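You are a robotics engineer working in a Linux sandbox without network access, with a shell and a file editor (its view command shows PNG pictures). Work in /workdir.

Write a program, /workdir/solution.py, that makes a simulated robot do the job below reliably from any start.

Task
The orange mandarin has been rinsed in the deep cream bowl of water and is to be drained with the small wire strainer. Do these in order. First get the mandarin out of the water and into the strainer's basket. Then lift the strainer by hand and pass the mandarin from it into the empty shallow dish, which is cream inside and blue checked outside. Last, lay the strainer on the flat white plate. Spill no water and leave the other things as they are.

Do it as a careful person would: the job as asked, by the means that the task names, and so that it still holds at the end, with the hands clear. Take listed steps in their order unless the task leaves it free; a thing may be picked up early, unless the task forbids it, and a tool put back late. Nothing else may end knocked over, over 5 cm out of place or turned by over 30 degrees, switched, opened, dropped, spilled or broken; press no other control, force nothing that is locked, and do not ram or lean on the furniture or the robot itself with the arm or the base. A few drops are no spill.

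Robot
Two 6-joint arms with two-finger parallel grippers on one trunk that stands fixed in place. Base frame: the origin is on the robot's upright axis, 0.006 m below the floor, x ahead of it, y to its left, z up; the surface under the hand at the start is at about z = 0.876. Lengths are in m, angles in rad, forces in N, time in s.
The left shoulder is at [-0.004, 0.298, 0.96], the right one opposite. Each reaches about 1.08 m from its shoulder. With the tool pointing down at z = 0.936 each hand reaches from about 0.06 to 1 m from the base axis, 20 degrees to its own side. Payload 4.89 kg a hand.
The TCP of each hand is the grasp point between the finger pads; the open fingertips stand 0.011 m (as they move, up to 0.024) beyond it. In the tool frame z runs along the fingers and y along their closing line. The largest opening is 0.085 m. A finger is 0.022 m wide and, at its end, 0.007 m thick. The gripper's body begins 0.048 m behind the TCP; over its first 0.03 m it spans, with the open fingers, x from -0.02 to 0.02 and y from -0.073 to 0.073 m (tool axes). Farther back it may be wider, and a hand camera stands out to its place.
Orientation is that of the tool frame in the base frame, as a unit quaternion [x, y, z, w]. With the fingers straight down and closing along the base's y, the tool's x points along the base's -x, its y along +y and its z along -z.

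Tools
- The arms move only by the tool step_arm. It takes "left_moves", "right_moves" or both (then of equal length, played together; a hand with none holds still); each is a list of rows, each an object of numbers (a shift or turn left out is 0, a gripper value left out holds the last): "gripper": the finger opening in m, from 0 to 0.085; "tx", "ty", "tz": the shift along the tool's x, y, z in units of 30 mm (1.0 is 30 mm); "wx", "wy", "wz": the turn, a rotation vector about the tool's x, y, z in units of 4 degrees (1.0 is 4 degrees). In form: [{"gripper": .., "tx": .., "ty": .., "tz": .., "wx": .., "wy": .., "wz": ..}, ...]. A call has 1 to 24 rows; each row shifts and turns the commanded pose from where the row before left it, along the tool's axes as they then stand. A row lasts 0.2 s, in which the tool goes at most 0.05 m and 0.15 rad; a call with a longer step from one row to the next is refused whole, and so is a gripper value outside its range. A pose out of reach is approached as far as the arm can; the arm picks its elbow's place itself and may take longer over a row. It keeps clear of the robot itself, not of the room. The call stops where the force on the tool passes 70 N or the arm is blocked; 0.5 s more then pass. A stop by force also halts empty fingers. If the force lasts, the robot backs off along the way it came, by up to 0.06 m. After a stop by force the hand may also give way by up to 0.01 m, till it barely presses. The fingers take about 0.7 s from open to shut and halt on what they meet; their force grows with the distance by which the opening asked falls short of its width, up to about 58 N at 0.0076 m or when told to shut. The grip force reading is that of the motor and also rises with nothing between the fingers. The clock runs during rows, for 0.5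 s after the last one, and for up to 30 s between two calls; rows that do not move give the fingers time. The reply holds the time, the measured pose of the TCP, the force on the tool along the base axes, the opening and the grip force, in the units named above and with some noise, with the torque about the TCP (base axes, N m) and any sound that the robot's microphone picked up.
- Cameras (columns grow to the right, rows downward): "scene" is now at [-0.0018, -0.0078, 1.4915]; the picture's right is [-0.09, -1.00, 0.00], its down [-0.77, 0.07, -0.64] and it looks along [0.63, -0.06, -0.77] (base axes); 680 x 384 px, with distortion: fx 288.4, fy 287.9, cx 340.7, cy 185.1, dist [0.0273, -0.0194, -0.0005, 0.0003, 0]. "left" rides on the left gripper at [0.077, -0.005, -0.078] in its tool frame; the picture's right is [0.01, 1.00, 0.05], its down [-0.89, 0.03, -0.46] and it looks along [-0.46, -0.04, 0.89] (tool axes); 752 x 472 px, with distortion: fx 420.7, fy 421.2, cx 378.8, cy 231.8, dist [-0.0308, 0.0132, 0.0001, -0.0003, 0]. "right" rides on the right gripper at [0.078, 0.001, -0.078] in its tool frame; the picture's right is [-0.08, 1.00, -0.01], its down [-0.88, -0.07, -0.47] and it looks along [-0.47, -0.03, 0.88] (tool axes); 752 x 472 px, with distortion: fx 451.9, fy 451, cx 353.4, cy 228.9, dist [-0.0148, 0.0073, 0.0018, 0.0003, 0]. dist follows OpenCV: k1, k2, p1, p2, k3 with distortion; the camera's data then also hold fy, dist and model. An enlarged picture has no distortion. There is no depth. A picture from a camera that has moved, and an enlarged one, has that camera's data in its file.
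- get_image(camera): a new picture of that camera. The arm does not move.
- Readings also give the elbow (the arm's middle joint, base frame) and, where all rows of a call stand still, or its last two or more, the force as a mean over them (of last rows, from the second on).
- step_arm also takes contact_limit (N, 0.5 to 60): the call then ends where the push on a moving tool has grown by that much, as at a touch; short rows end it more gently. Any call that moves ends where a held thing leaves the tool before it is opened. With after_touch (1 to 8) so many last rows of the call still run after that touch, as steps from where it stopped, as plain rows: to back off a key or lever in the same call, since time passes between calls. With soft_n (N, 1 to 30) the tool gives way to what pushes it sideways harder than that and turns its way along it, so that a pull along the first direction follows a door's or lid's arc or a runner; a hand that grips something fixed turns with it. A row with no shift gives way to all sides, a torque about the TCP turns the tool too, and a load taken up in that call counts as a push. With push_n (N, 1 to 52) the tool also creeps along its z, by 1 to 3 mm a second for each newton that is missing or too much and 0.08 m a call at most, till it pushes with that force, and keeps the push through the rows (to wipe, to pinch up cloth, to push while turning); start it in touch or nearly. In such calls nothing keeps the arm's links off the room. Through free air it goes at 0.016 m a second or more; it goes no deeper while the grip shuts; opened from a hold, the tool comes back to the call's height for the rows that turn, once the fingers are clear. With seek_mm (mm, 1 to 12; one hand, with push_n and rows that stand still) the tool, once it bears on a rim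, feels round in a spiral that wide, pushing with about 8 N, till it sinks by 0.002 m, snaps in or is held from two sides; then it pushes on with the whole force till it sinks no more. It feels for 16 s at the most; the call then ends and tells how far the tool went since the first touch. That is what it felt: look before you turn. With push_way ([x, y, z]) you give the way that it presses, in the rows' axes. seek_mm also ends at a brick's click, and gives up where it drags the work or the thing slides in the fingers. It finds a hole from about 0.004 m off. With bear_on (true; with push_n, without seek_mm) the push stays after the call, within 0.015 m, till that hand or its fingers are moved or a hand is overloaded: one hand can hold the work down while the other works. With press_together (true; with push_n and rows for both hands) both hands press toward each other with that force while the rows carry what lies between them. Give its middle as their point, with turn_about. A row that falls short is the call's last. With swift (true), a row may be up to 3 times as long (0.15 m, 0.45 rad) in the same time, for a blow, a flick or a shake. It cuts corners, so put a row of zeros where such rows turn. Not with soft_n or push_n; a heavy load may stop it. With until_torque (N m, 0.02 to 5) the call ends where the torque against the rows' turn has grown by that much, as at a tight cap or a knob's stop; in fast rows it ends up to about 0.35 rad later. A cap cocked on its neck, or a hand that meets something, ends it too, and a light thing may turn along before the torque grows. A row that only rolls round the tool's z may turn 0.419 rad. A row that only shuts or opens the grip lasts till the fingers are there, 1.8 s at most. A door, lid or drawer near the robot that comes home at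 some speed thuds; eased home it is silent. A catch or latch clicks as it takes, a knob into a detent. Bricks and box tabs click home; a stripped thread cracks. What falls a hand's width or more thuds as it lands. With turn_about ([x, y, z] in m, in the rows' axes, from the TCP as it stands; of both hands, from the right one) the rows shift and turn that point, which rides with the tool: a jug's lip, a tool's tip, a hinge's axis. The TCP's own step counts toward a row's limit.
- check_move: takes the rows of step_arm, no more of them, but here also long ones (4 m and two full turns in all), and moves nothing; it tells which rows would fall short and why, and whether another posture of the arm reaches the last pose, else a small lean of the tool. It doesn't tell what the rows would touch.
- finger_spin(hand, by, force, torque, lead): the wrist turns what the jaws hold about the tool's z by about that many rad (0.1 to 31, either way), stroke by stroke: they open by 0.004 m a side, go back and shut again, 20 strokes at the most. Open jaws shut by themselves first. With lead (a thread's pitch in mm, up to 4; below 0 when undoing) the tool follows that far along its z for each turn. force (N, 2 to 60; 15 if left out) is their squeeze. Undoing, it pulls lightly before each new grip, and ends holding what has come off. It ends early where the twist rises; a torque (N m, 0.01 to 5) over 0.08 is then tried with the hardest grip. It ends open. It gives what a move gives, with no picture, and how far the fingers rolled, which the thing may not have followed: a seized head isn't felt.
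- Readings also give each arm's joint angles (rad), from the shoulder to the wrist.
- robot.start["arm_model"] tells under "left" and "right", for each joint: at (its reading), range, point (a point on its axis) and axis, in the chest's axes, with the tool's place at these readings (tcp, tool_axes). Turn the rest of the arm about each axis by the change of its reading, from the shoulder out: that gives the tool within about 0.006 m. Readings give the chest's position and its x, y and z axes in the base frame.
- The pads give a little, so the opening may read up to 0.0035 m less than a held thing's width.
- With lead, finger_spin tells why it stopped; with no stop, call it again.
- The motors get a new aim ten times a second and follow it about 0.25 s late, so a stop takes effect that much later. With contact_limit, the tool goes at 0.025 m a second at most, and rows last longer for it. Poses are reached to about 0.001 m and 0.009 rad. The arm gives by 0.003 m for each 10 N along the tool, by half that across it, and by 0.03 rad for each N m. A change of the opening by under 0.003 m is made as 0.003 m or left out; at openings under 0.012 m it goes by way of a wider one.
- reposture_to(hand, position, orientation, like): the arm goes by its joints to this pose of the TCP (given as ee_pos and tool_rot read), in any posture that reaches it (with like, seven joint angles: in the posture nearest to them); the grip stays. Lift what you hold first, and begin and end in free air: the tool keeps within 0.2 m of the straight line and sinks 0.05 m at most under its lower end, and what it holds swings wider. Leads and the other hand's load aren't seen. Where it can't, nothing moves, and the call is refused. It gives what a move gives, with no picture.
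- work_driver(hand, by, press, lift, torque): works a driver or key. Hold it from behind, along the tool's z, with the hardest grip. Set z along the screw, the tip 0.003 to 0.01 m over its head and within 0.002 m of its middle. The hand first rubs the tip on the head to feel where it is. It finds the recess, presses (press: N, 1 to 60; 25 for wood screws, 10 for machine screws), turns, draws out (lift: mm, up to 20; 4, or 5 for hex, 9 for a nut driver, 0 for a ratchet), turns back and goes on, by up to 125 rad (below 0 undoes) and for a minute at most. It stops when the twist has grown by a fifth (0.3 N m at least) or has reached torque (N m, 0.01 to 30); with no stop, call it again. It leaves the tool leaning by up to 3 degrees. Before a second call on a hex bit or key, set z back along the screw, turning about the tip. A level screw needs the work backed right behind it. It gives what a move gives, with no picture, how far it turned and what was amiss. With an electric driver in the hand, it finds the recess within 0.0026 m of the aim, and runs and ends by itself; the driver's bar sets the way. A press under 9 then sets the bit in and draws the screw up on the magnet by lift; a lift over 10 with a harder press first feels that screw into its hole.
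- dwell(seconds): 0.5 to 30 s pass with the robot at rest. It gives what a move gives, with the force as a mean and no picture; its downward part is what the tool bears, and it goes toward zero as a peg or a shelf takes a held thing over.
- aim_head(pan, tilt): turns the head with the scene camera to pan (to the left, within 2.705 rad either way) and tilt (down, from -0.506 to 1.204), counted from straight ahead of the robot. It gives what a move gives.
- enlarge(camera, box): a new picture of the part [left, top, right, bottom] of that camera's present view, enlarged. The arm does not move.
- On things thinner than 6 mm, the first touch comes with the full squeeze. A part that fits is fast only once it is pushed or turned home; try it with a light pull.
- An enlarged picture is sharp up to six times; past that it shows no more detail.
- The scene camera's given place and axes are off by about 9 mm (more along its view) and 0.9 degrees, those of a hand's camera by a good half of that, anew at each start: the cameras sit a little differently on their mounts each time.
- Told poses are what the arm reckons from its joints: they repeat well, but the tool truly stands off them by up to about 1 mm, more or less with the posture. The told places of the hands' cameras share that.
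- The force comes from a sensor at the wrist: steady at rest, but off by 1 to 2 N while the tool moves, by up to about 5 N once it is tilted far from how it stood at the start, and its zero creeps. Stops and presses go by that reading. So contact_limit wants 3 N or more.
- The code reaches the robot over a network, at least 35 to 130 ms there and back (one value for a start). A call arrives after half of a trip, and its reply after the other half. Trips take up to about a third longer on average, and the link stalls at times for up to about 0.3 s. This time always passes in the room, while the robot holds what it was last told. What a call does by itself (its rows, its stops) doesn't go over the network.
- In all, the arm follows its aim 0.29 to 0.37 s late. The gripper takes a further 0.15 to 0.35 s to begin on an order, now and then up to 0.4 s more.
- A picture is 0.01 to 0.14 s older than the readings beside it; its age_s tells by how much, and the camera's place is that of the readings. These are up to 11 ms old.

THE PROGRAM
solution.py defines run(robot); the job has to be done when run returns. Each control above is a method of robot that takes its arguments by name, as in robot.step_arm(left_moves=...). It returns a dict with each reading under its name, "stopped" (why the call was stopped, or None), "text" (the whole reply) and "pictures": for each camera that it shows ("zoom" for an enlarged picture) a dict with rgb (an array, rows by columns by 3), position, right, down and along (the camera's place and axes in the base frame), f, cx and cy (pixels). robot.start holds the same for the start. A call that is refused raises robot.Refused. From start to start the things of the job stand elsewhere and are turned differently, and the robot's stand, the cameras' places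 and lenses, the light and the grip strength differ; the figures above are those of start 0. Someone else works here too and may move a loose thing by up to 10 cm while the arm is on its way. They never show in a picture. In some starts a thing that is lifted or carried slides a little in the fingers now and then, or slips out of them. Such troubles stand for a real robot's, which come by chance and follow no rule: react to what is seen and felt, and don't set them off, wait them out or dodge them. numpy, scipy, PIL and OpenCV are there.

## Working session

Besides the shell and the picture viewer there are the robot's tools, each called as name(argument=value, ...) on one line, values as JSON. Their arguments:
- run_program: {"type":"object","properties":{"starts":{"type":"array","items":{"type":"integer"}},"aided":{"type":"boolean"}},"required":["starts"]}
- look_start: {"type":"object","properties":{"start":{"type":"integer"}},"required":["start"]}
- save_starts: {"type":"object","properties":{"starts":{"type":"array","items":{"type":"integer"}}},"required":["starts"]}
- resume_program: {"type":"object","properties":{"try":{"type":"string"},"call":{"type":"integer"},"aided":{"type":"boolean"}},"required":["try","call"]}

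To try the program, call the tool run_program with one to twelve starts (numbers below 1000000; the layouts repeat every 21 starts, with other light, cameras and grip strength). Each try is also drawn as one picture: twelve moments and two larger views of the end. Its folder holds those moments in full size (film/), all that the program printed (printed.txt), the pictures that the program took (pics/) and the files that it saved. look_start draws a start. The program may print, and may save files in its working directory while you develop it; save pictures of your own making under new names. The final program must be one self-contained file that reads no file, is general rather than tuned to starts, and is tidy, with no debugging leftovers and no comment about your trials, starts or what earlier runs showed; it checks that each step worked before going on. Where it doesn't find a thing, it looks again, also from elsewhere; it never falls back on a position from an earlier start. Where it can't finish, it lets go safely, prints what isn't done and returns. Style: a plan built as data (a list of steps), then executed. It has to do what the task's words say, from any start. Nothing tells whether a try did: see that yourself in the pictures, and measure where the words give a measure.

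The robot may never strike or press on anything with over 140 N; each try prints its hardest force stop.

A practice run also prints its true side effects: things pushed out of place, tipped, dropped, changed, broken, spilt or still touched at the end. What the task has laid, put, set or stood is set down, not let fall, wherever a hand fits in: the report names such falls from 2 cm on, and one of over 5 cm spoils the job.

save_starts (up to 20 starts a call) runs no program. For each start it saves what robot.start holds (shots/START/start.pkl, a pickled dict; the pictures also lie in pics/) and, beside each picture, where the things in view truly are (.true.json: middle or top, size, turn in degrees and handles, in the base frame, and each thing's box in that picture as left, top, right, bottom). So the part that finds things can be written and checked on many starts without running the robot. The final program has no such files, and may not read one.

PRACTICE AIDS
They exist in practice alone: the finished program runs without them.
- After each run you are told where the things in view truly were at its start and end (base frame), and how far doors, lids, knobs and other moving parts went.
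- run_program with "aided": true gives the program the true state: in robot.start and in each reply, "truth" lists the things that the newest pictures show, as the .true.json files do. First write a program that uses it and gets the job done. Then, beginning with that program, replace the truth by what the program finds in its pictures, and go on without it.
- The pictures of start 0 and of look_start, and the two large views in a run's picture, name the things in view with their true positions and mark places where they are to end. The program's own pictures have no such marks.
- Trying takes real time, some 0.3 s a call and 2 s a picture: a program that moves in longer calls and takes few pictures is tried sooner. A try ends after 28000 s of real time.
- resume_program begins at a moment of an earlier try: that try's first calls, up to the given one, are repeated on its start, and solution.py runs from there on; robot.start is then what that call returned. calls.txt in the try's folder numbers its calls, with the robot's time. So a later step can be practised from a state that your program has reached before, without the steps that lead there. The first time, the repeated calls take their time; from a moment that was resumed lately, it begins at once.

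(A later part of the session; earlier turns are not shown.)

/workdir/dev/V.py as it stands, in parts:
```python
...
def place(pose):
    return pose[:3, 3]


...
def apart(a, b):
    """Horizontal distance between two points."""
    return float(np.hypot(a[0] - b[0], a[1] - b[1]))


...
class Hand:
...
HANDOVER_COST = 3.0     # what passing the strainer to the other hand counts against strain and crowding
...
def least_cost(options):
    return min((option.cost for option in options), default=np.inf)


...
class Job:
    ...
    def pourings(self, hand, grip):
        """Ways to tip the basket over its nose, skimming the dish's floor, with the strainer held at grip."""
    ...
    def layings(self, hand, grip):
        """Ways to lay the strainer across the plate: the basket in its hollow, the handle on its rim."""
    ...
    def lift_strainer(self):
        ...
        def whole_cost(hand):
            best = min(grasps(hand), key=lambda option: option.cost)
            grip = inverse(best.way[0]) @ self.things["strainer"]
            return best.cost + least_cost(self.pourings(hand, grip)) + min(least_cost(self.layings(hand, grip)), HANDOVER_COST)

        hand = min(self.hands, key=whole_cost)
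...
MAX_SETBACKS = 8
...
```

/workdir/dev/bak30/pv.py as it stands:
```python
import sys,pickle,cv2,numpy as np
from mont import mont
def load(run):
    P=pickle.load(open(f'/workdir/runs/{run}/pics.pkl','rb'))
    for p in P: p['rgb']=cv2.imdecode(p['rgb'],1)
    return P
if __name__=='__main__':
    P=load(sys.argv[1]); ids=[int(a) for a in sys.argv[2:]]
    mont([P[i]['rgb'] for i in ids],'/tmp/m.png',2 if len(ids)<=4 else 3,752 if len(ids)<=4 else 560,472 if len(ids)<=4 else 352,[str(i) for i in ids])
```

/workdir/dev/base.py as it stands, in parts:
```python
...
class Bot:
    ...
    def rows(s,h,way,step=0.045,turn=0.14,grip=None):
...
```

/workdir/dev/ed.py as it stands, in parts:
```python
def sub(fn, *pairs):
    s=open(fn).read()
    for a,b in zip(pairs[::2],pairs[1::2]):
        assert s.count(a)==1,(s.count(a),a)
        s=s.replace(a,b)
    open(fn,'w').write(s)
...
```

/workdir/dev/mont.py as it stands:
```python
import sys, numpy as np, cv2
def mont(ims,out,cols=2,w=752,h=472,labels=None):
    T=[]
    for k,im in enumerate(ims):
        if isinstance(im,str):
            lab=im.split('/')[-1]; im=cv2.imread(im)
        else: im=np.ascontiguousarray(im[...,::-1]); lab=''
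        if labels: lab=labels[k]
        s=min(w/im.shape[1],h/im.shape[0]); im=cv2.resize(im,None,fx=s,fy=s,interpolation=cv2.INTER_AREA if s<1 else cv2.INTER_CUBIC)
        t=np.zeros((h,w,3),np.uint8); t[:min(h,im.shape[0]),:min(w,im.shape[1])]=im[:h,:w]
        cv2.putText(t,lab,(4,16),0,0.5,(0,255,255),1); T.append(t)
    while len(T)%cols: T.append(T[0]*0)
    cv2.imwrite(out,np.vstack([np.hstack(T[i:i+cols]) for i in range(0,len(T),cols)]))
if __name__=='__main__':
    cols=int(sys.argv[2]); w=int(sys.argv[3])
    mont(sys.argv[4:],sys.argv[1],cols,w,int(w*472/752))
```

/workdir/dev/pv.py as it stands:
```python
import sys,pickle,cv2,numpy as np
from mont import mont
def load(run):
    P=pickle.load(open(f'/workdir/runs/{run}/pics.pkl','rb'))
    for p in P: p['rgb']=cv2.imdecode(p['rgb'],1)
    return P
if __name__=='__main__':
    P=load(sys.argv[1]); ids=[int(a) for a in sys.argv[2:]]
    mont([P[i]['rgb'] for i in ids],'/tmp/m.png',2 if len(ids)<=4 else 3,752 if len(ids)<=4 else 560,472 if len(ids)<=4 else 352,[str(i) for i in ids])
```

run_program(starts=[1041,1042,1043,1044,1045,1046,1047,1048,1049,1050,1051,1052], aided=true)

```text
start 1041: the program ran to its end; ended at 204 s after 112 calls; force stops 0; side effects: none; picture: runs/035_start1041/film.png
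truly, at the start (base frame, m): mandarin middle [0.509, 0.208, 0.901], turned -71.0 degrees; tea strainer middle [0.511, -0.236, 0.894], turned 136.0 degrees; checked dish middle [0.549, -0.004, 0.885], turned 22.0 degrees; side plate middle [0.732, 0.47, 0.88], turned 75.0 degrees; cereal bowl middle [0.509, 0.208, 0.904], turned -71.0 degrees; enamel mug middle [0.728, -0.075, 0.91], turned -153.0 degrees; tea bag middle [0.668, 0.277, 0.873]; tea bag middle [0.669, 0.212, 0.873]; enamel mug middle [0.668, 0.099, 0.91], turned -149.0 degrees; linen drawer middle [0.565, -0.234, 0.741], slid to 0.0 (shut 0.0, open 0.36); milk pan middle [0.795, -0.301, 0.919], turned 119.0 degrees; sponge middle [0.73, -0.451, 0.886]; kettle lid middle [0.92, -0.096, 0.983], turned 141.0 degrees
truly, at the end (base frame, m): mandarin middle [0.541, -0.002, 0.897], turned -69.0 degrees; tea strainer middle [0.731, 0.475, 0.904], turned -44.0 degrees; checked dish middle [0.546, -0.003, 0.885], turned 22.0 degrees; side plate middle [0.733, 0.47, 0.88], turned 75.0 degrees; cereal bowl middle [0.509, 0.208, 0.904], turned -71.0 degrees; dial middle [0.67, 0.64, 0.918], turned to 0.0 degrees (shut 0.0, open 355.0)
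truly, parts that move: linen drawer slides from 0 (shut) to 360 (open) mm: 0 at the start, 0 to 0 on the way, 0 at the end; dial turns from 0 (shut) to 355 (open) degrees: 0 at the start, 0 to 0 on the way, 0 at the end; utensil drawer slides from 0 (shut) to 360 (open) mm: 0 at the start, 0 to 0 on the way, 0 at the end; washing-up liquid pump slides from 0 (shut) to 13 (open) mm: -0 at the start, -0 to -0 on the way, -0 at the end; spray bottle trigger turns from 0 (shut) to 20 (open) degrees: -0 at the start, -0 to -0 on the way, -0 at the end
Done. | cpu 13 pics 44

start 1042: the program ran to its end; ended at 177 s after 101 calls; force stops 0; side effects: none; picture: runs/035_start1042/film.png
truly, at the start (base frame, m): mandarin middle [0.469, 0.233, 0.898], turned -95.0 degrees; tea strainer middle [0.511, -0.107, 0.89], turned 35.0 degrees; checked dish middle [0.406, 0.056, 0.882], turned -28.0 degrees; side plate middle [0.725, 0.412, 0.876], turned -74.0 degrees; cereal bowl middle [0.469, 0.233, 0.9], turned -95.0 degrees; tea bag middle [0.656, 0.281, 0.87]; tea bag middle [0.652, 0.216, 0.87]; enamel mug middle [0.684, 0.128, 0.906], turned 109.0 degrees; utensil drawer middle [0.518, 0.455, 0.737], slid to 0.0 (shut 0.0, open 0.36)
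truly, at the end (base frame, m): mandarin middle [0.404, 0.069, 0.894], turned 163.0 degrees; tea strainer middle [0.732, 0.405, 0.9], turned 135.0 degrees; checked dish middle [0.407, 0.055, 0.882], turned -28.0 degrees; side plate middle [0.725, 0.412, 0.876], turned -74.0 degrees; draining board middle [0.585, -0.658, 0.872], turned -90.0 degrees; cereal bowl middle [0.469, 0.233, 0.9], turned -95.0 degrees
truly, parts that move: utensil drawer slides from 0 (shut) to 360 (open) mm: 0 at the start, 0 to 0 on the way, 0 at the end; dial turns from 0 (shut) to 355 (open) degrees: 0 at the start, 0 to 0 on the way, 0 at the end; linen drawer slides from 0 (shut) to 360 (open) mm: 0 at the start, 0 to 0 on the way, 0 at the end; washing-up liquid pump slides from 0 (shut) to 13 (open) mm: -0 at the start, -0 to -0 on the way, -0 at the end; spray bottle trigger turns from 0 (shut) to 20 (open) degrees: -0 at the start, -0 to -0 on the way, -0 at the end
Done. | cpu 13 pics 43

start 1043: the program ran to its end; ended at 214 s after 114 calls; force stops 0; side effects: none; picture: runs/035_start1043/film.png
truly, at the start (base frame, m): mandarin middle [0.517, 0.094, 0.894], turned -85.0 degrees; tea strainer middle [0.448, -0.359, 0.887], turned 36.0 degrees; checked dish middle [0.484, -0.102, 0.878], turned -58.0 degrees; side plate middle [0.858, 0.235, 0.873], turned 83.0 degrees; enamel mug middle [0.682, -0.217, 0.903], turned 173.0 degrees; cereal bowl middle [0.517, 0.094, 0.897], turned -85.0 degrees; milk pan middle [0.73, -0.453, 0.909], turned 98.0 degrees; sponge middle [0.628, -0.592, 0.879]; linen drawer middle [0.499, -0.353, 0.734], slid to 0.0 (shut 0.0, open 0.36); kettle lid middle [0.882, -0.288, 0.976], turned 149.0 degrees
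truly, at the end (base frame, m): mandarin middle [0.469, -0.108, 0.89], turned -158.0 degrees; tea strainer middle [0.855, 0.241, 0.897], turned -60.0 degrees; checked dish middle [0.483, -0.104, 0.878], turned -57.0 degrees; side plate middle [0.858, 0.235, 0.873], turned 83.0 degrees; draining board middle [0.541, -0.795, 0.868], turned -94.0 degrees; sponge middle [0.628, -0.592, 0.879]
truly, parts that move: linen drawer slides from 0 (shut) to 360 (open) mm: 0 at the start, 0 to 0 on the way, 0 at the end; utensil drawer slides from 0 (shut) to 360 (open) mm: 0 at the start, 0 to 0 on the way, 0 at the end; dial turns from 0 (shut) to 355 (open) degrees: 0 at the start, 0 to 0 on the way, 0 at the end; main switch turns from 0 (shut) to 48 (open) degrees: 48 at the start, 48 to 48 on the way, 48 at the end; water pump switch turns from 0 (shut) to 48 (open) degrees: 48 at the start, 48 to 48 on the way, 48 at the end; washing-up liquid pump slides from 0 (shut) to 13 (open) mm: -0 at the start, -0 to -0 on the way, -0 at the end; spray bottle trigger turns from 0 (shut) to 20 (open) degrees: -0 at the start, -0 to -0 on the way, -0 at the end
Done. | cpu 12 pics 43

start 1044: the program ran to its end; ended at 174 s after 96 calls; force stops 0; side effects: none; picture: runs/035_start1044/film.png
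truly, at the start (base frame, m): mandarin middle [0.423, 0.235, 0.906], turned -96.0 degrees; tea strainer middle [0.448, -0.123, 0.899], turned -93.0 degrees; checked dish middle [0.406, 0.08, 0.89], turned 94.0 degrees; side plate middle [0.669, 0.467, 0.885], turned 7.0 degrees; sponge middle [0.677, -0.415, 0.891]; milk pan middle [0.824, -0.3, 0.924], turned 105.0 degrees; main switch middle [0.921, -0.238, 0.944], turned to 48.0 degrees (shut 0.0, open 48.0); water pump switch middle [0.925, -0.283, 0.944], turned to 48.0 degrees (shut 0.0, open 48.0); fridge switch middle [0.929, -0.328, 0.944], turned to 48.0 degrees (shut 0.0, open 48.0); enamel mug middle [0.612, -0.023, 0.915], turned -112.0 degrees; bench light switch middle [0.933, -0.374, 0.944], turned to 48.0 degrees (shut 0.0, open 48.0); kettle lid middle [0.875, -0.068, 0.988], turned 136.0 degrees; cereal bowl middle [0.423, 0.235, 0.909], turned -96.0 degrees; stove kettle middle [0.884, -0.077, 0.967], turned 136.0 degrees; aisle light switch middle [0.937, -0.419, 0.934], turned to -0.0 degrees (shut 0.0, open 48.0); tea bag middle [0.604, 0.246, 0.878]
truly, at the end (base frame, m): mandarin middle [0.396, 0.09, 0.902], turned -102.0 degrees; tea strainer middle [0.671, 0.462, 0.909], turned 120.0 degrees; checked dish middle [0.412, 0.078, 0.89], turned 91.0 degrees; side plate middle [0.669, 0.467, 0.885], turned 7.0 degrees; cereal bowl middle [0.423, 0.235, 0.909], turned -96.0 degrees; draining board middle [0.626, -0.63, 0.88], turned -84.0 degrees; dial middle [0.583, 0.718, 0.923], turned to 0.0 degrees (shut 0.0, open 355.0); tea bag middle [0.601, 0.311, 0.878]; kitchen timer middle [0.583, 0.718, 0.892], turned -47.0 degrees
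truly, parts that move: main switch turns from 0 (shut) to 48 (open) degrees: 48 at the start, 48 to 48 on the way, 48 at the end; water pump switch turns from 0 (shut) to 48 (open) degrees: 48 at the start, 48 to 48 on the way, 48 at the end; fridge switch turns from 0 (shut) to 48 (open) degrees: 48 at the start, 48 to 48 on the way, 48 at the end; bench light switch turns from 0 (shut) to 48 (open) degrees: 48 at the start, 48 to 48 on the way, 48 at the end; aisle light switch turns from 0 (shut) to 48 (open) degrees: -0 at the start, -0 to -0 on the way, -0 at the end; linen drawer slides from 0 (shut) to 360 (open) mm: 0 at the start, 0 to 0 on the way, 0 at the end; dial turns from 0 (shut) to 355 (open) degrees: 0 at the start, 0 to 0 on the way, 0 at the end; utensil drawer slides from 0 (shut) to 360 (open) mm: 0 at the start, 0 to 0 on the way, 0 at the end
Done. | cpu 11 pics 40

start 1045: the program ran to its end; ended at 233 s after 132 calls; force stops 0; side effects: none; picture: runs/035_start1045/film.png
truly, at the start (base frame, m): mandarin middle [0.494, 0.267, 0.895], turned -77.0 degrees; tea strainer middle [0.566, -0.207, 0.887], turned 128.0 degrees; checked dish middle [0.565, 0.003, 0.879], turned 162.0 degrees; side plate middle [0.808, 0.325, 0.874], turned -88.0 degrees; cereal bowl middle [0.494, 0.267, 0.898], turned -77.0 degrees; tea bag middle [0.681, 0.24, 0.867]; tea bag middle [0.678, 0.305, 0.867]; enamel mug middle [0.738, 0.095, 0.904], turned -147.0 degrees; enamel mug middle [0.711, -0.04, 0.904], turned -85.0 degrees; sponge middle [0.748, -0.359, 0.88]; sugar bowl lid middle [0.874, 0.154, 0.939], turned -108.0 degrees; milk pan middle [0.854, -0.265, 0.91], turned 69.0 degrees; sugar bowl middle [0.874, 0.154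, 0.896], turned -108.0 degrees; linen drawer middle [0.589, -0.209, 0.734], slid to 0.0 (shut 0.0, open 0.36)
truly, at the end (base frame, m): mandarin middle [0.554, -0.016, 0.891], turned -37.0 degrees; tea strainer middle [0.808, 0.33, 0.897], turned -90.0 degrees; checked dish middle [0.563, 0.0, 0.879], turned 162.0 degrees; side plate middle [0.808, 0.325, 0.874], turned -88.0 degrees; cereal bowl middle [0.494, 0.267, 0.898], turned -77.0 degrees
truly, parts that move: linen drawer slides from 0 (shut) to 360 (open) mm: 0 at the start, 0 to 0 on the way, 0 at the end; utensil drawer slides from 0 (shut) to 360 (open) mm: 0 at the start, 0 to 0 on the way, 0 at the end; dial turns from 0 (shut) to 355 (open) degrees: 0 at the start, 0 to 0 on the way, 0 at the end; aisle light switch turns from 0 (shut) to 48 (open) degrees: -0 at the start, -0 to -0 on the way, -0 at the end; washing-up liquid pump slides from 0 (shut) to 13 (open) mm: -0 at the start, -0 to -0 on the way, -0 at the end
stopped in row 6 (left hand): the held thing left the tool; th | the strainer is no longer in the hand | Done. | cpu 14 pics 52

start 1046: the program ran to its end; ended at 207 s after 115 calls; force stops 0; side effects: none; picture: runs/035_start1046/film.png
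truly, at the start (base frame, m): mandarin middle [0.458, 0.098, 0.892], turned -84.0 degrees; tea strainer middle [0.507, -0.33, 0.884], turned 169.0 degrees; checked dish middle [0.423, -0.081, 0.876], turned -21.0 degrees; side plate middle [0.8, 0.267, 0.871], turned -61.0 degrees; cereal bowl middle [0.458, 0.098, 0.895], turned -84.0 degrees; sponge middle [0.586, -0.609, 0.877]; milk pan middle [0.738, -0.482, 0.908], turned 94.0 degrees; enamel mug middle [0.606, -0.064, 0.901], turned -154.0 degrees; water pump switch middle [0.855, -0.529, 0.93], turned to 48.0 degrees (shut 0.0, open 48.0); main switch middle [0.86, -0.483, 0.93], turned to 48.0 degrees (shut 0.0, open 48.0); fridge switch middle [0.85, -0.574, 0.93], turned to 48.0 degrees (shut 0.0, open 48.0); tea bag middle [0.648, 0.054, 0.864]; tea bag middle [0.658, 0.119, 0.864]; bench light switch middle [0.845, -0.619, 0.93], turned to 48.0 degrees (shut 0.0, open 48.0); enamel mug middle [0.603, -0.197, 0.901], turned 177.0 degrees; aisle light switch middle [0.84, -0.665, 0.92], turned to -0.0 degrees (shut 0.0, open 48.0)
truly, at the end (base frame, m): mandarin middle [0.408, -0.087, 0.888], turned -30.0 degrees; tea strainer middle [0.783, 0.282, 0.894], turned -44.0 degrees; checked dish middle [0.425, -0.08, 0.876], turned -21.0 degrees; side plate middle [0.8, 0.267, 0.871], turned -60.0 degrees; sponge middle [0.586, -0.609, 0.877]; draining board middle [0.493, -0.808, 0.866], turned -96.0 degrees; dial middle [0.712, 0.487, 0.909], turned to 0.0 degrees (shut 0.0, open 355.0)
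truly, parts that move: water pump switch turns from 0 (shut) to 48 (open) degrees: 48 at the start, 48 to 48 on the way, 48 at the end; main switch turns from 0 (shut) to 48 (open) degrees: 48 at the start, 48 to 48 on the way, 48 at the end; fridge switch turns from 0 (shut) to 48 (open) degrees: 48 at the start, 48 to 48 on the way, 48 at the end; bench light switch turns from 0 (shut) to 48 (open) degrees: 48 at the start, 48 to 48 on the way, 48 at the end; aisle light switch turns from 0 (shut) to 48 (open) degrees: -0 at the start, -0 to -0 on the way, -0 at the end; linen drawer slides from 0 (shut) to 360 (open) mm: 0 at the start, 0 to 0 on the way, 0 at the end; dial turns from 0 (shut) to 355 (open) degrees: 0 at the start, 0 to 0 on the way, 0 at the end; utensil drawer slides from 0 (shut) to 360 (open) mm: 0 at the start, 0 to 0 on the way, 0 at the end
Done. | cpu 12 pics 44

start 1047: the program ran to its end; ended at 229 s after 120 calls; force stops 0; side effects: none; picture: runs/035_start1047/film.png
truly, at the start (base frame, m): mandarin middle [0.466, 0.254, 0.903], turned -93.0 degrees; tea strainer middle [0.501, -0.156, 0.895], turned 96.0 degrees; checked dish middle [0.521, 0.063, 0.887], turned -77.0 degrees; side plate middle [0.784, 0.353, 0.882], turned -100.0 degrees; cereal bowl middle [0.466, 0.254, 0.906], turned -93.0 degrees; tea bag middle [0.651, 0.235, 0.875]; enamel mug middle [0.665, 0.125, 0.912], turned -166.0 degrees; tea bag middle [0.647, 0.3, 0.875]; enamel mug middle [0.72, -0.024, 0.912], turned -124.0 degrees; sugar bowl lid middle [0.886, 0.181, 0.952], turned -100.0 degrees
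truly, at the end (base frame, m): mandarin middle [0.503, 0.068, 0.899], turned -65.0 degrees; tea strainer middle [0.781, 0.358, 0.906], turned -75.0 degrees; checked dish middle [0.517, 0.062, 0.887], turned -77.0 degrees; side plate middle [0.784, 0.353, 0.882], turned -100.0 degrees; cereal bowl middle [0.466, 0.254, 0.906], turned -93.0 degrees; dial middle [0.649, 0.692, 0.92], turned to 0.0 degrees (shut 0.0, open 355.0)
truly, parts that move: dial turns from 0 (shut) to 355 (open) degrees: 0 at the start, 0 to 0 on the way, 0 at the end; utensil drawer slides from 0 (shut) to 360 (open) mm: 0 at the start, 0 to 0 on the way, 0 at the end; linen drawer slides from 0 (shut) to 360 (open) mm: 0 at the start, 0 to 0 on the way, 0 at the end; washing-up liquid pump slides from 0 (shut) to 13 (open) mm: -0 at the start, -0 to -0 on the way, -0 at the end
Done. | cpu 14 pics 46

start 1048: the program ran to its end; ended at 656 s after 434 calls; force stops 0; side effects: none; picture: runs/035_start1048/film.png
truly, at the start (base frame, m): mandarin middle [0.449, 0.269, 0.903], turned -102.0 degrees; tea strainer middle [0.381, -0.136, 0.896], turned 74.0 degrees; checked dish middle [0.454, 0.067, 0.887], turned 17.0 degrees; side plate middle [0.726, 0.503, 0.882], turned -174.0 degrees; cereal bowl middle [0.449, 0.269, 0.906], turned -102.0 degrees; tea bag middle [0.613, 0.302, 0.875]; tea bag middle [0.613, 0.237, 0.875]; enamel mug middle [0.723, -0.014, 0.912], turned -81.0 degrees; enamel mug middle [0.662, 0.157, 0.912], turned 180.0 degrees; washing-up liquid pump middle [0.918, 0.452, 1.044], slid to -0.0 (shut 0.0, open 0.013); dial middle [0.63, 0.704, 0.92], turned to 0.0 degrees (shut 0.0, open 355.0); kitchen timer middle [0.63, 0.704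, 0.889], turned -78.0 degrees; lid middle [0.963, 0.334, 1.082], turned -41.0 degrees; salt shaker middle [0.769, 0.674, 0.914], turned -75.0 degrees; sugar bowl lid middle [0.788, 0.126, 0.944], turned -45.0 degrees; utensil drawer middle [0.464, 0.466, 0.743], slid to 0.0 (shut 0.0, open 0.36)
truly, at the end (base frame, m): mandarin middle [0.461, 0.037, 0.904], turned -122.0 degrees; tea strainer middle [0.513, 0.046, 0.912], turned 151.0 degrees; checked dish middle [0.444, 0.054, 0.887], turned 9.0 degrees; side plate middle [0.726, 0.503, 0.882], turned -174.0 degrees; cereal bowl middle [0.449, 0.269, 0.906], turned -102.0 degrees; draining board middle [0.6, -0.64, 0.877], turned -87.0 degrees; dial middle [0.63, 0.704, 0.92], turned to 0.0 degrees (shut 0.0, open 355.0); tea bag middle [0.613, 0.302, 0.875]
truly, parts that move: washing-up liquid pump slides from 0 (shut) to 13 (open) mm: -0 at the start, -0 to -0 on the way, -0 at the end; dial turns from 0 (shut) to 355 (open) degrees: 0 at the start, 0 to 0 on the way, 0 at the end; utensil drawer slides from 0 (shut) to 360 (open) mm: 0 at the start, 0 to 0 on the way, 0 at the end; linen drawer slides from 0 (shut) to 360 (open) mm: 0 at the start, 0 to 0 on the way, 0 at the end; aisle light switch turns from 0 (shut) to 48 (open) degrees: -0 at the start, -0 to -0 on the way, -0 at the end; main switch turns from 0 (shut) to 48 (open) degrees: 48 at the start, 48 to 48 on the way, 48 at the end; water pump switch turns from 0 (shut) to 48 (open) degrees: 48 at the start, 48 to 48 on the way, 48 at the end; fridge switch turns from 0 (shut) to 48 (open) degrees: 48 at the start, 48 to 48 on the way, 48 at the end
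stopped in row 9 (right hand): the held thing left the tool; t | the strainer is no longer in the hand | stopped in row 5 (right hand): the held thing left the tool; t | the strainer is no longer in the hand | the strainer is nowhere to be seen | the strainer is nowhere to be seen | the strainer is nowhere to be seen | the strainer is nowhere to be seen | the strainer is nowhere to be seen | the strainer is nowhere to be seen | the strainer is nowhere to be seen | Not done: take the mandarin; set the mandarin in the basket; l | cpu 158 pics 254

start 1049: the program ran to its end; ended at 215 s after 116 calls; force stops 0; side effects: none; picture: runs/035_start1049/film.png
truly, at the start (base frame, m): mandarin middle [0.492, 0.193, 0.9], turned -107.0 degrees; tea strainer middle [0.431, -0.297, 0.892], turned 45.0 degrees; checked dish middle [0.526, -0.021, 0.884], turned -153.0 degrees; side plate middle [0.824, 0.281, 0.879], turned 50.0 degrees; milk pan middle [0.68, -0.4, 0.917], turned 43.0 degrees; cereal bowl middle [0.492, 0.193, 0.903], turned -107.0 degrees; sponge middle [0.653, -0.453, 0.885]; tea bag middle [0.668, 0.168, 0.872]; enamel mug middle [0.654, -0.076, 0.909], turned -144.0 degrees; tea bag middle [0.674, 0.233, 0.872]; enamel mug middle [0.753, 0.071, 0.909], turned 134.0 degrees; draining board middle [0.568, -0.703, 0.874], turned -92.0 degrees; water pump switch middle [0.912, -0.401, 0.938], turned to 48.0 degrees (shut 0.0, open 48.0); fridge switch middle [0.91, -0.446, 0.938], turned to 48.0 degrees (shut 0.0, open 48.0); main switch middle [0.915, -0.355, 0.938], turned to 48.0 degrees (shut 0.0, open 48.0); bench light switch middle [0.908, -0.492, 0.938], turned to 48.0 degrees (shut 0.0, open 48.0)
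truly, at the end (base frame, m): mandarin middle [0.519, -0.026, 0.896], turned 163.0 degrees; tea strainer middle [0.823, 0.283, 0.903], turned -76.0 degrees; checked dish middle [0.53, -0.02, 0.884], turned -153.0 degrees; side plate middle [0.824, 0.281, 0.879], turned 50.0 degrees; draining board middle [0.568, -0.703, 0.874], turned -92.0 degrees; cereal bowl middle [0.492, 0.193, 0.903], turned -107.0 degrees
truly, parts that move: water pump switch turns from 0 (shut) to 48 (open) degrees: 48 at the start, 48 to 48 on the way, 48 at the end; fridge switch turns from 0 (shut) to 48 (open) degrees: 48 at the start, 48 to 48 on the way, 48 at the end; main switch turns from 0 (shut) to 48 (open) degrees: 48 at the start, 48 to 48 on the way, 48 at the end; bench light switch turns from 0 (shut) to 48 (open) degrees: 48 at the start, 48 to 48 on the way, 48 at the end; linen drawer slides from 0 (shut) to 360 (open) mm: 0 at the start, 0 to 0 on the way, 0 at the end; aisle light switch turns from 0 (shut) to 48 (open) degrees: -0 at the start, -0 to -0 on the way, -0 at the end; utensil drawer slides from 0 (shut) to 360 (open) mm: 0 at the start, 0 to 0 on the way, 0 at the end; dial turns from 0 (shut) to 355 (open) degrees: 0 at the start, 0 to 0 on the way, 0 at the end
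Done. | cpu 12 pics 44

start 1050: the program ran to its end; ended at 217 s after 119 calls; force stops 0; side effects: none; picture: runs/035_start1050/film.png
truly, at the start (base frame, m): mandarin middle [0.522, 0.158, 0.907], turned -112.0 degrees; tea strainer middle [0.492, -0.244, 0.9], turned 100.0 degrees; checked dish middle [0.45, 0.006, 0.891], turned 119.0 degrees; side plate middle [0.886, 0.233, 0.886], turned -120.0 degrees; cereal bowl middle [0.522, 0.158, 0.91], turned -112.0 degrees; enamel mug middle [0.669, 0.006, 0.916], turned 168.0 degrees; tea bag middle [0.703, 0.132, 0.879]; tea bag middle [0.713, 0.196, 0.879]; enamel mug middle [0.68, -0.112, 0.916], turned -172.0 degrees; sugar bowl lid middle [0.913, 0.017, 0.947], turned -110.0 degrees; sponge middle [0.639, -0.531, 0.892]
truly, at the end (base frame, m): mandarin middle [0.453, 0.017, 0.903], turned 135.0 degrees; tea strainer middle [0.882, 0.237, 0.91], turned -45.0 degrees; checked dish middle [0.451, 0.002, 0.891], turned 119.0 degrees; side plate middle [0.886, 0.233, 0.886], turned -120.0 degrees; draining board middle [0.545, -0.73, 0.881], turned -96.0 degrees; sponge middle [0.639, -0.531, 0.892]
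truly, parts that move: utensil drawer slides from 0 (shut) to 360 (open) mm: 0 at the start, 0 to 0 on the way, 0 at the end; dial turns from 0 (shut) to 355 (open) degrees: 0 at the start, 0 to 0 on the way, 0 at the end; linen drawer slides from 0 (shut) to 360 (open) mm: 0 at the start, 0 to 0 on the way, 0 at the end; washing-up liquid pump slides from 0 (shut) to 13 (open) mm: -0 at the start, -0 to -0 on the way, -0 at the end
Done. | cpu 14 pics 46

start 1051: the program ran to its end; ended at 232 s after 120 calls; force stops 0; side effects: none; picture: runs/035_start1051/film.png
truly, at the start (base frame, m): mandarin middle [0.454, 0.226, 0.897], turned -73.0 degrees; tea strainer middle [0.408, -0.219, 0.889], turned 106.0 degrees; checked dish middle [0.405, 0.035, 0.881], turned 99.0 degrees; side plate middle [0.791, 0.32, 0.876], turned 114.0 degrees; cereal bowl middle [0.454, 0.226, 0.9], turned -73.0 degrees; tea bag middle [0.637, 0.201, 0.869]; tea bag middle [0.641, 0.266, 0.869]; enamel mug middle [0.672, 0.115, 0.906], turned 134.0 degrees; enamel mug middle [0.705, -0.099, 0.906], turned -125.0 degrees; sugar bowl lid middle [0.796, 0.106, 0.94], turned -133.0 degrees
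truly, at the end (base frame, m): mandarin middle [0.406, 0.028, 0.893], turned -81.0 degrees; tea strainer middle [0.789, 0.324, 0.9], turned -76.0 degrees; checked dish middle [0.406, 0.036, 0.881], turned 99.0 degrees; side plate middle [0.791, 0.32, 0.876], turned 114.0 degrees; draining board middle [0.559, -0.672, 0.871], turned -91.0 degrees; cereal bowl middle [0.454, 0.226, 0.9], turned -73.0 degrees; sponge middle [0.645, -0.489, 0.883]
truly, parts that move: utensil drawer slides from 0 (shut) to 360 (open) mm: 0 at the start, 0 to 0 on the way, 0 at the end; dial turns from 0 (shut) to 355 (open) degrees: 0 at the start, 0 to 0 on the way, 0 at the end; linen drawer slides from 0 (shut) to 360 (open) mm: 0 at the start, 0 to 0 on the way, 0 at the end; washing-up liquid pump slides from 0 (shut) to 13 (open) mm: -0 at the start, -0 to -0 on the way, -0 at the end
Done. | cpu 14 pics 45

start 1052: the program ran to its end; ended at 177 s after 94 calls; force stops 0; side effects: none; picture: runs/035_start1052/film.png
truly, at the start (base frame, m): mandarin middle [0.533, 0.228, 0.9], turned -91.0 degrees; tea strainer middle [0.57, -0.173, 0.892], turned 39.0 degrees; checked dish middle [0.442, 0.05, 0.884], turned 17.0 degrees; side plate middle [0.793, 0.434, 0.879], turned -40.0 degrees; cereal bowl middle [0.533, 0.228, 0.903], turned -91.0 degrees; enamel mug middle [0.671, 0.124, 0.909], turned 163.0 degrees; tea bag middle [0.699, 0.283, 0.872]; tea bag middle [0.697, 0.218, 0.872]; milk pan middle [0.799, -0.315, 0.916], turned 38.0 degrees; sponge middle [0.712, -0.445, 0.906]
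truly, at the end (base frame, m): mandarin middle [0.444, 0.063, 0.896], turned 59.0 degrees; tea strainer middle [0.79, 0.444, 0.902], turned -74.0 degrees; checked dish middle [0.442, 0.053, 0.884], turned 16.0 degrees; side plate middle [0.793, 0.434, 0.879], turned -40.0 degrees; cereal bowl middle [0.533, 0.228, 0.903], turned -91.0 degrees; draining board middle [0.654, -0.657, 0.874], turned -89.0 degrees
truly, parts that move: utensil drawer slides from 0 (shut) to 360 (open) mm: 0 at the start, 0 to 0 on the way, 0 at the end; dial turns from 0 (shut) to 355 (open) degrees: 0 at the start, 0 to 0 on the way, 0 at the end; linen drawer slides from 0 (shut) to 360 (open) mm: 0 at the start, 0 to 0 on the way, 0 at the end; washing-up liquid pump slides from 0 (shut) to 13 (open) mm: -0 at the start, -0 to -0 on the way, -0 at the end; spray bottle trigger turns from 0 (shut) to 20 (open) degrees: -0 at the start, -0 to -0 on the way, -0 at the end
Done. | cpu 11 pics 39
```

```bash
cd /workdir/dev; grep -n "step: lift" ../runs/035_start1048/log.txt | head -2; awk 'NR>=98 && NR<=175' ../runs/035_start1048/log.txt | cut -c1-190 | grep -v " pic "; grep " pic " ../runs/035_start1048/log.txt | sed -n 26,62p | tr '\n' ' ' | sed 's/  */ /g'
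```

```text
99:step: lift the strainer
142:step: lift the strainer
  spot mandarin True [389.7 -90.5 927.6] err [-1.3 3.5 6.6] in strainer [(0.95, 1.01), (0.91, 1.0)]
step: lift the strainer
  choose the viewpoint right 0.53 of 22
    #55 t89 left rows 18 [0.3792, 0.4801, 1.1975] w 0.0775 0.0 F [0.5, -0.3, 0.5] q6 -0.618 
    #56 t92 right rows 15 [0.3759, -0.1321, 1.1195] w 0.0851 0.0 F [-0.5, 0.1, -0.3] q6 0.211 
  spot strainer True [376.8 -136.0 901.9] err [-4.2 -1.0 5.9] ypr [73.8 -11.2 -2.0] [(0.85, 0.98), (0.86, 0.98)]
    #58 t94 right rows 1 [0.376, -0.1323, 1.1195] w 0.0399 0.0 F [-0.4, 0.0, -0.4] q6 0.209 
  choose the strainer right 0.17 of 19
    #59 t99 right rows 21 [0.3596, -0.1974, 0.962] w 0.0399 0.1 F [-1.3, 0.4, 0.0] q6 1.744 
  spot strainer True [380.5 -134.5 898.7] err [-0.5 0.5 2.7] ypr [74.3 -13.6 -12.7] [(1.0, 0.99), (0.98, 0.99)]
    #61 t103 right rows 13 [0.3709, -0.1658, 0.9071] w 0.0399 0.0 F [-1.4, 0.0, -0.3] q6 1.847 
  spot strainer True [380.5 -134.2 896.9] err [-0.5 0.8 0.9] ypr [74.9 -15.2 -15.7] [(1.0, 1.0), (0.99, 1.0)]
    #63 t105 right rows 6 [0.3713, -0.1645, 0.9073] w 0.0182 16.8 F [-1.3, 0.4, -0.3] q6 1.852 
    #64 t106 right rows 1 [0.3714, -0.1645, 0.9073] w 0.0182 37.6 F [-1.3, 0.5, -0.4] q6 1.852 
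      truth mandarin [0.391, -0.094, 0.947] yaw 126.0 tilt 13
      truth strainer [0.38, -0.135, 0.921] yaw 73.0 tilt 3
    #65 t108 right rows 6 [0.3709, -0.1649, 0.9321] w 0.0182 38.3 F [-1.7, 0.0, -2.2] q6 1.848 
  grip strainer [66.1 0.0 38.9] [19.3 0.0 -0.0] err [-0.6 0.5 0.8] None
step: tip the mandarin into the dish
  choose the dish right 0.29 of 16
  carry strainer low 5 5 5 5 5 5 5 5 5 5 6 [(22, 'checked dish'), (77, 'cereal bowl'), (82, 'enamel mug')]
      truth mandarin [0.399, 0.002, 0.964] yaw -124.0 tilt 8
      truth strainer [0.446, 0.007, 0.952] yaw -175.0 tilt 18
    #67 t114 right rows 24 [0.4739, 0.0093, 0.9703] w 0.0182 37.8 F [-0.1, 1.0, -0.5] q6 0.389 
      truth mandarin [0.447, 0.064, 0.927] yaw -100.0 tilt 14
      truth strainer [0.487, 0.086, 0.906] yaw -149.0 tilt 9
      truth dish [0.445, 0.06, 0.887] yaw 15.0 tilt 0
    #68 t116 right rows 9 [0.4738, 0.0869, 0.9825] w 0.0 6.3 F [0.1, 0.2, -0.1] q6 -0.087 stopped in row 9 (right hand): the held thing left the tool; the commanded pose is now the
Setback: stopped in row 9 (right hand): the held thing left the tool; the commanded pose is now the measured one
      truth mandarin [0.45, 0.06, 0.927] yaw -99.0 tilt 10
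      truth strainer [0.489, 0.084, 0.906] yaw -150.0 tilt 7
    #69 t119 right rows 8 [0.4735, 0.0865, 1.0392] w 0.0 27.6 F [-0.5, 0.7, -0.3] q6 -0.087 
Setback: the strainer is no longer in the hand
  choose the viewpoint right 0.13 of 68
    #71 t121 right rows 8 [0.4514, 0.0634, 1.2404] w 0.0 27.6 F [-0.6, 0.2, -0.8] q6 -0.22 
  spot strainer True [484.8 82.2 900.3] err [-4.2 -1.8 -5.7] ypr [-149.2 -8.3 -3.5] [(0.14, 1.0), (0.11, 0.99), (0.83, 1.01), (0.65, 1.01), (0.68, 1.01), (0.83, 1.0)]
  spot strainer True [485.5 82.3 902.9] err [-3.5 -1.7 -3.1] ypr [-149.7 -4.9 -0.7] [(0.83, 1.0), (0.84, 1.0)]
  spot mandarin True [448.8 60.0 921.4] err [-1.2 0.0 -5.6] in strainer [(0.83, 1.0), (0.84, 1.0)]
step: lift the strainer
    #73 t123 right rows 1 [0.4516, 0.0634, 1.2403] w 0.0399 0.1 F [-0.6, 0.2, -1.0] q6 -0.218 
  choose the strainer right 5.47 of 17
    #74 t126 right rows 10 [0.5243, 0.1052, 0.9742] w 0.0399 0.0 F [-0.3, 0.9, 0.1] q6 0.113 
  spot strainer True [487.2 83.3 902.0] err [-1.8 -0.7 -4.0] ypr [-149.5 -6.6 -0.5] [(0.97, 1.0), (0.96, 1.0)]
      truth mandarin [0.451, 0.063, 0.93] yaw -98.0 tilt 16
      truth strainer [0.488, 0.084, 0.905] yaw -150.0 tilt 2
      truth dish [0.443, 0.059, 0.891] yaw 15.0 tilt 6
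    #76 t130 right rows 13 [0.5121, 0.098, 0.9166] w 0.0399 0.4 F [1.0, 1.4, 3.5] q6 0.106 
  spot strainer True [489.5 85.9 898.6] err [1.5 1.9 -5.4] ypr [-150.7 -10.3 -0.4] [(1.0, 1.0), (1.0, 1.0)]
      truth mandarin [0.447, 0.059, 0.927] yaw -100.0 tilt 10
      truth strainer [0.488, 0.083, 0.915] yaw -150.0 tilt 18
      truth dish [0.438, 0.056, 0.887] yaw 8.0 tilt 0
    #78 t132 right rows 6 [0.5119, 0.0977, 0.9146] w 0.0175 18.6 F [-0.7, 0.8, -0.1] q6 0.106 
    #79 t133 right rows 1 [0.5119, 0.0977, 0.9146] w 0.0175 37.7 F [-0.3, 1.3, 0.3] q6 0.099 
      truth mandarin [0.447, 0.059, 0.952] yaw -100.0 tilt 10
      truth strainer [0.489, 0.083, 0.94] yaw -149.0 tilt 18
    #80 t134 right rows 6 [0.5123, 0.0977, 0.9397] w 0.0175 37.4 F [0.0, 0.9, -1.6] q6 0.099 
  grip strainer [76.2 -0.0 23.2] [4.9 0.0 -0.0] err [-6.0 -2.7 -13.1] None
step: tip the mandarin into the dish
  choose the dish right 0.03 of 8
  carry strainer low 5 5 5 5 5 5 5 5 5 6 6 [(20, 'checked dish'), (45, 'enamel mug'), (70, 'cereal bowl')]
      truth mandarin [0.431, 0.046, 0.924] yaw -97.0 tilt 43
      truth strainer [0.461, 0.075, 0.951] yaw -134.0 tilt 64
    #82 t137 right rows 7 [0.4748, 0.0895, 0.9846] w 0.0182 37.9 F [0.1, 0.5, -0.7] q6 -0.098 
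  grip strainer [46.7 -0.0 73.5] [53.5 -0.0 -0.0] err [0.5 1.1 -2.3] None
  spot dish True [437.3 55.8 902.0] err [-0.7 -0.2 15.0] [(0.88, 0.99)]
  choose the dish right 0.39 of 18
  carry strainer low 5 5 5 5 5 5 5 5 5 5 6 [(20, 'checked dish'), (85, 'enamel mug'), (89, 'enamel mug')]
      truth mandarin [0.458, 0.03, 0.908] yaw -112.0 tilt 46
 #57 pic 25 right #60 pic 26 right #62 pic 27 right #66 pic 28 right #70 pic 29 right #72 pic 30 right #75 pic 31 right #77 pic 32 right #81 pic 33 right #83 pic 34 right #86 pic 35 right #88 pic 36 right #89 pic 37 scene #90 pic 38 scene #91 pic 39 scene #92 pic 40 scene #93 pic 41 scene #94 pic 42 scene #95 pic 43 scene #96 pic 44 scene #97 pic 45 scene #99 pic 46 scene #100 pic 47 scene #101 pic 48 scene #102 pic 49 scene #103 pic 50 scene #104 pic 51 scene #106 pic 52 left #107 pic 53 scene #108 pic 54 scene #109 pic 55 scene #111 pic 56 left #113 pic 57 left #115 pic 58 left #117 pic 59 left #120 pic 60 right #122 pic 61 right 
```

```bash
cd /workdir/dev; python3 pv.py 035_start1048 28 29 30 33 34 35 36 37 38
```

```text
(no output)
```

View /tmp/m.png

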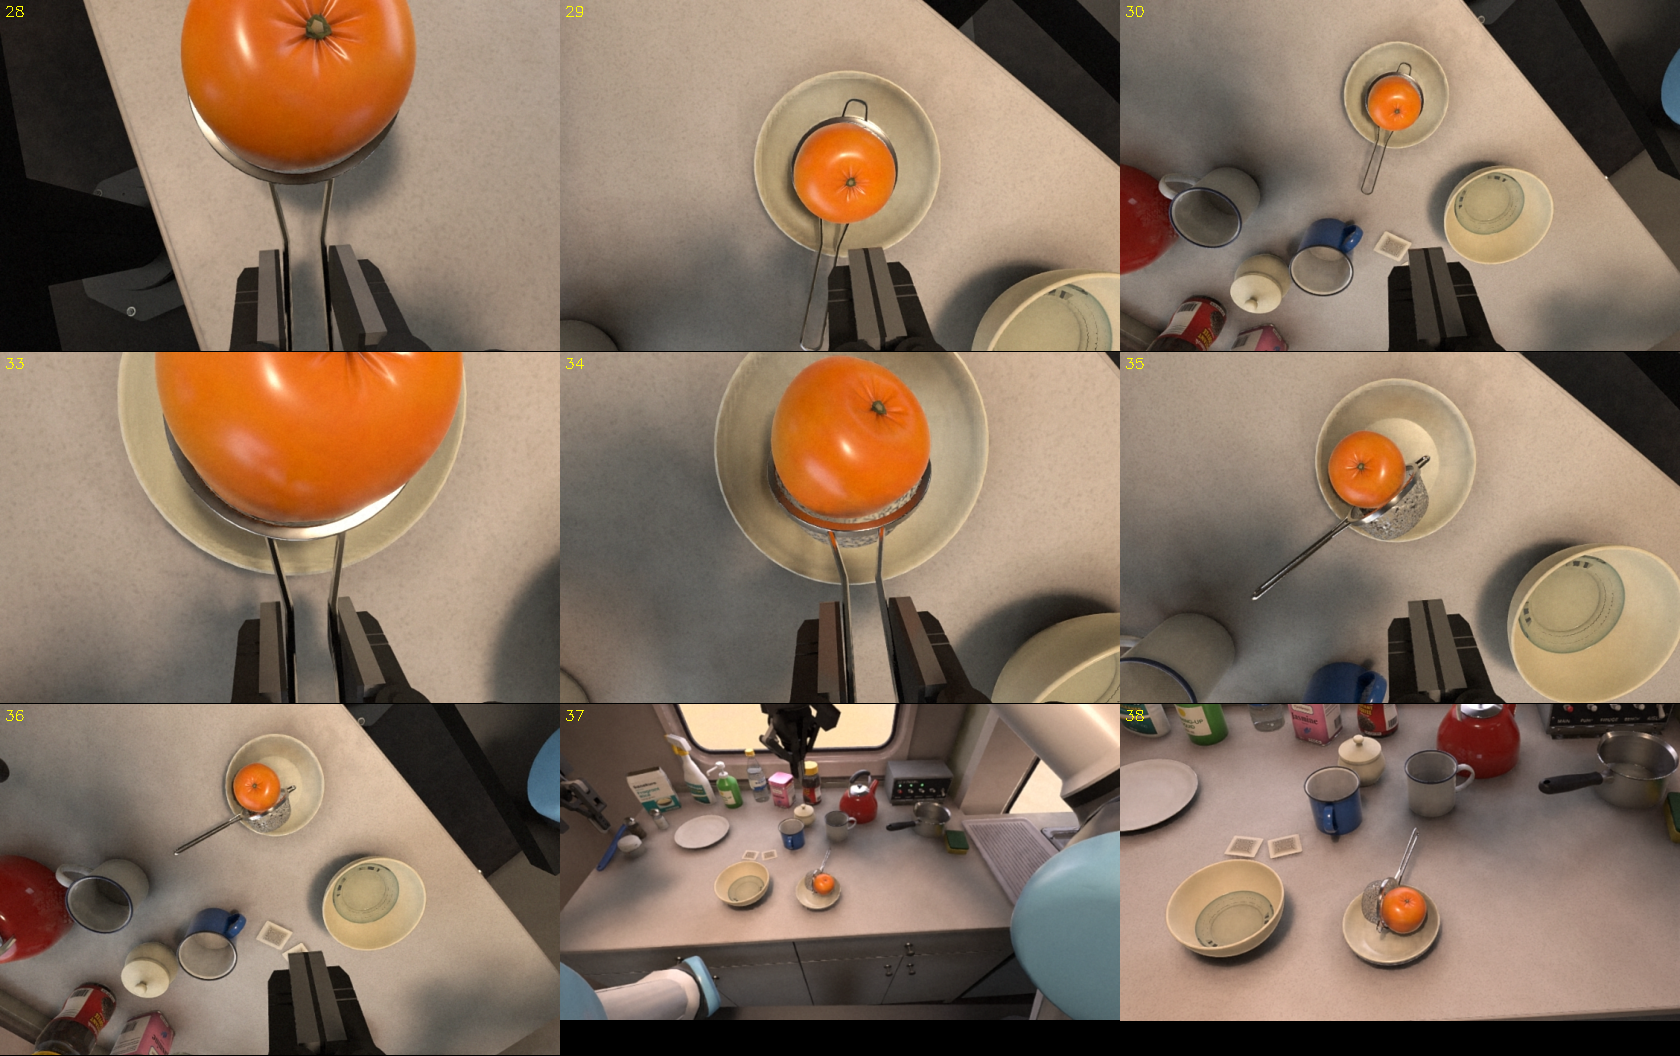

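```bash
cd /workdir/dev; cat > drop.py <<'E'

# ======== development only: let go during a carry, to test the recovery
_drop = dict(DROPSPEC)
_follow = Hand.follow; _incarry = [False]; _stepname = [""]
_cross2 = Job.cross
def _cr2(self, hand, goal):
    _incarry[0] = bool(hand.load) and apart(place(hand.tool), place(goal)) > 0.08
    try: return _cross2(self, hand, goal)
    finally: _incarry[0] = False
Job.cross = _cr2
_print2 = print
def print(*a):
    if str(a[0]).lower().startswith("step"): _stepname[0] = str(a[0])[6:9]
    _print2(*a)
_play = Hand.play
def _pl(self, rows, **k):
    if _incarry[0] and _stepname[0] in _drop and len(rows) > 4:
        lo, hi = _drop.pop(_stepname[0])
        u = np.random.default_rng(int(abs(self.mount[0, 3] + self.mount[1, 3]) * 1e6)).uniform(lo, hi)
        n = max(1, int(u * len(rows))); print("DROP at %.2f" % u)
        _play(self, rows[:n]); _play(self, [{"gripper": 0.03}]); _play(self, [{}, {"tz": -0.5}]); _play(self, [{"gripper": 0.0}])
        return "the held thing left the tool"
    return _play(self, rows, **k)
Hand.play = _pl
E
cat > build.sh <<'E'
cd /workdir/dev; cat p1_geom.py p2_shapes.py p3_view.py p4_find.py p5_hand.py p6_job.py > V.py
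if [ "$1" = final ]; then cp V.py ../solution.py; else cat V.py dbg.py > ../solution.py; fi
if [ "$1" = drop ]; then sed "s/DROPSPEC/$2/" drop.py >> ../solution.py; sed -i 's/^MAX_SETBACKS = 8/MAX_SETBACKS = 4/' ../solution.py; fi
python3 -c "import V"
E
python3 - <<'E'
from ed import *
sub('p6_job.py','''            return best.cost + least_cost(self.pourings(hand, grip)) + min(least_cost(self.layings(hand, grip)), HANDOVER_COST)
''','''            to_plate = min(least_cost(self.layings(hand, grip)), HANDOVER_COST)
            return best.cost + least_cost(self.pourings(hand, grip)) + to_plate
''')
E
bash build.sh drop "tip=(0.5,0.95)"; tail -22 ../solution.py | head -5
```

```text
_drop = dict(tip=(0.5,0.95))
_follow = Hand.follow; _incarry = [False]; _stepname = [""]
_cross2 = Job.cross
def _cr2(self, hand, goal):
    _incarry[0] = bool(hand.load) and apart(place(hand.tool), place(goal)) > 0.08
```

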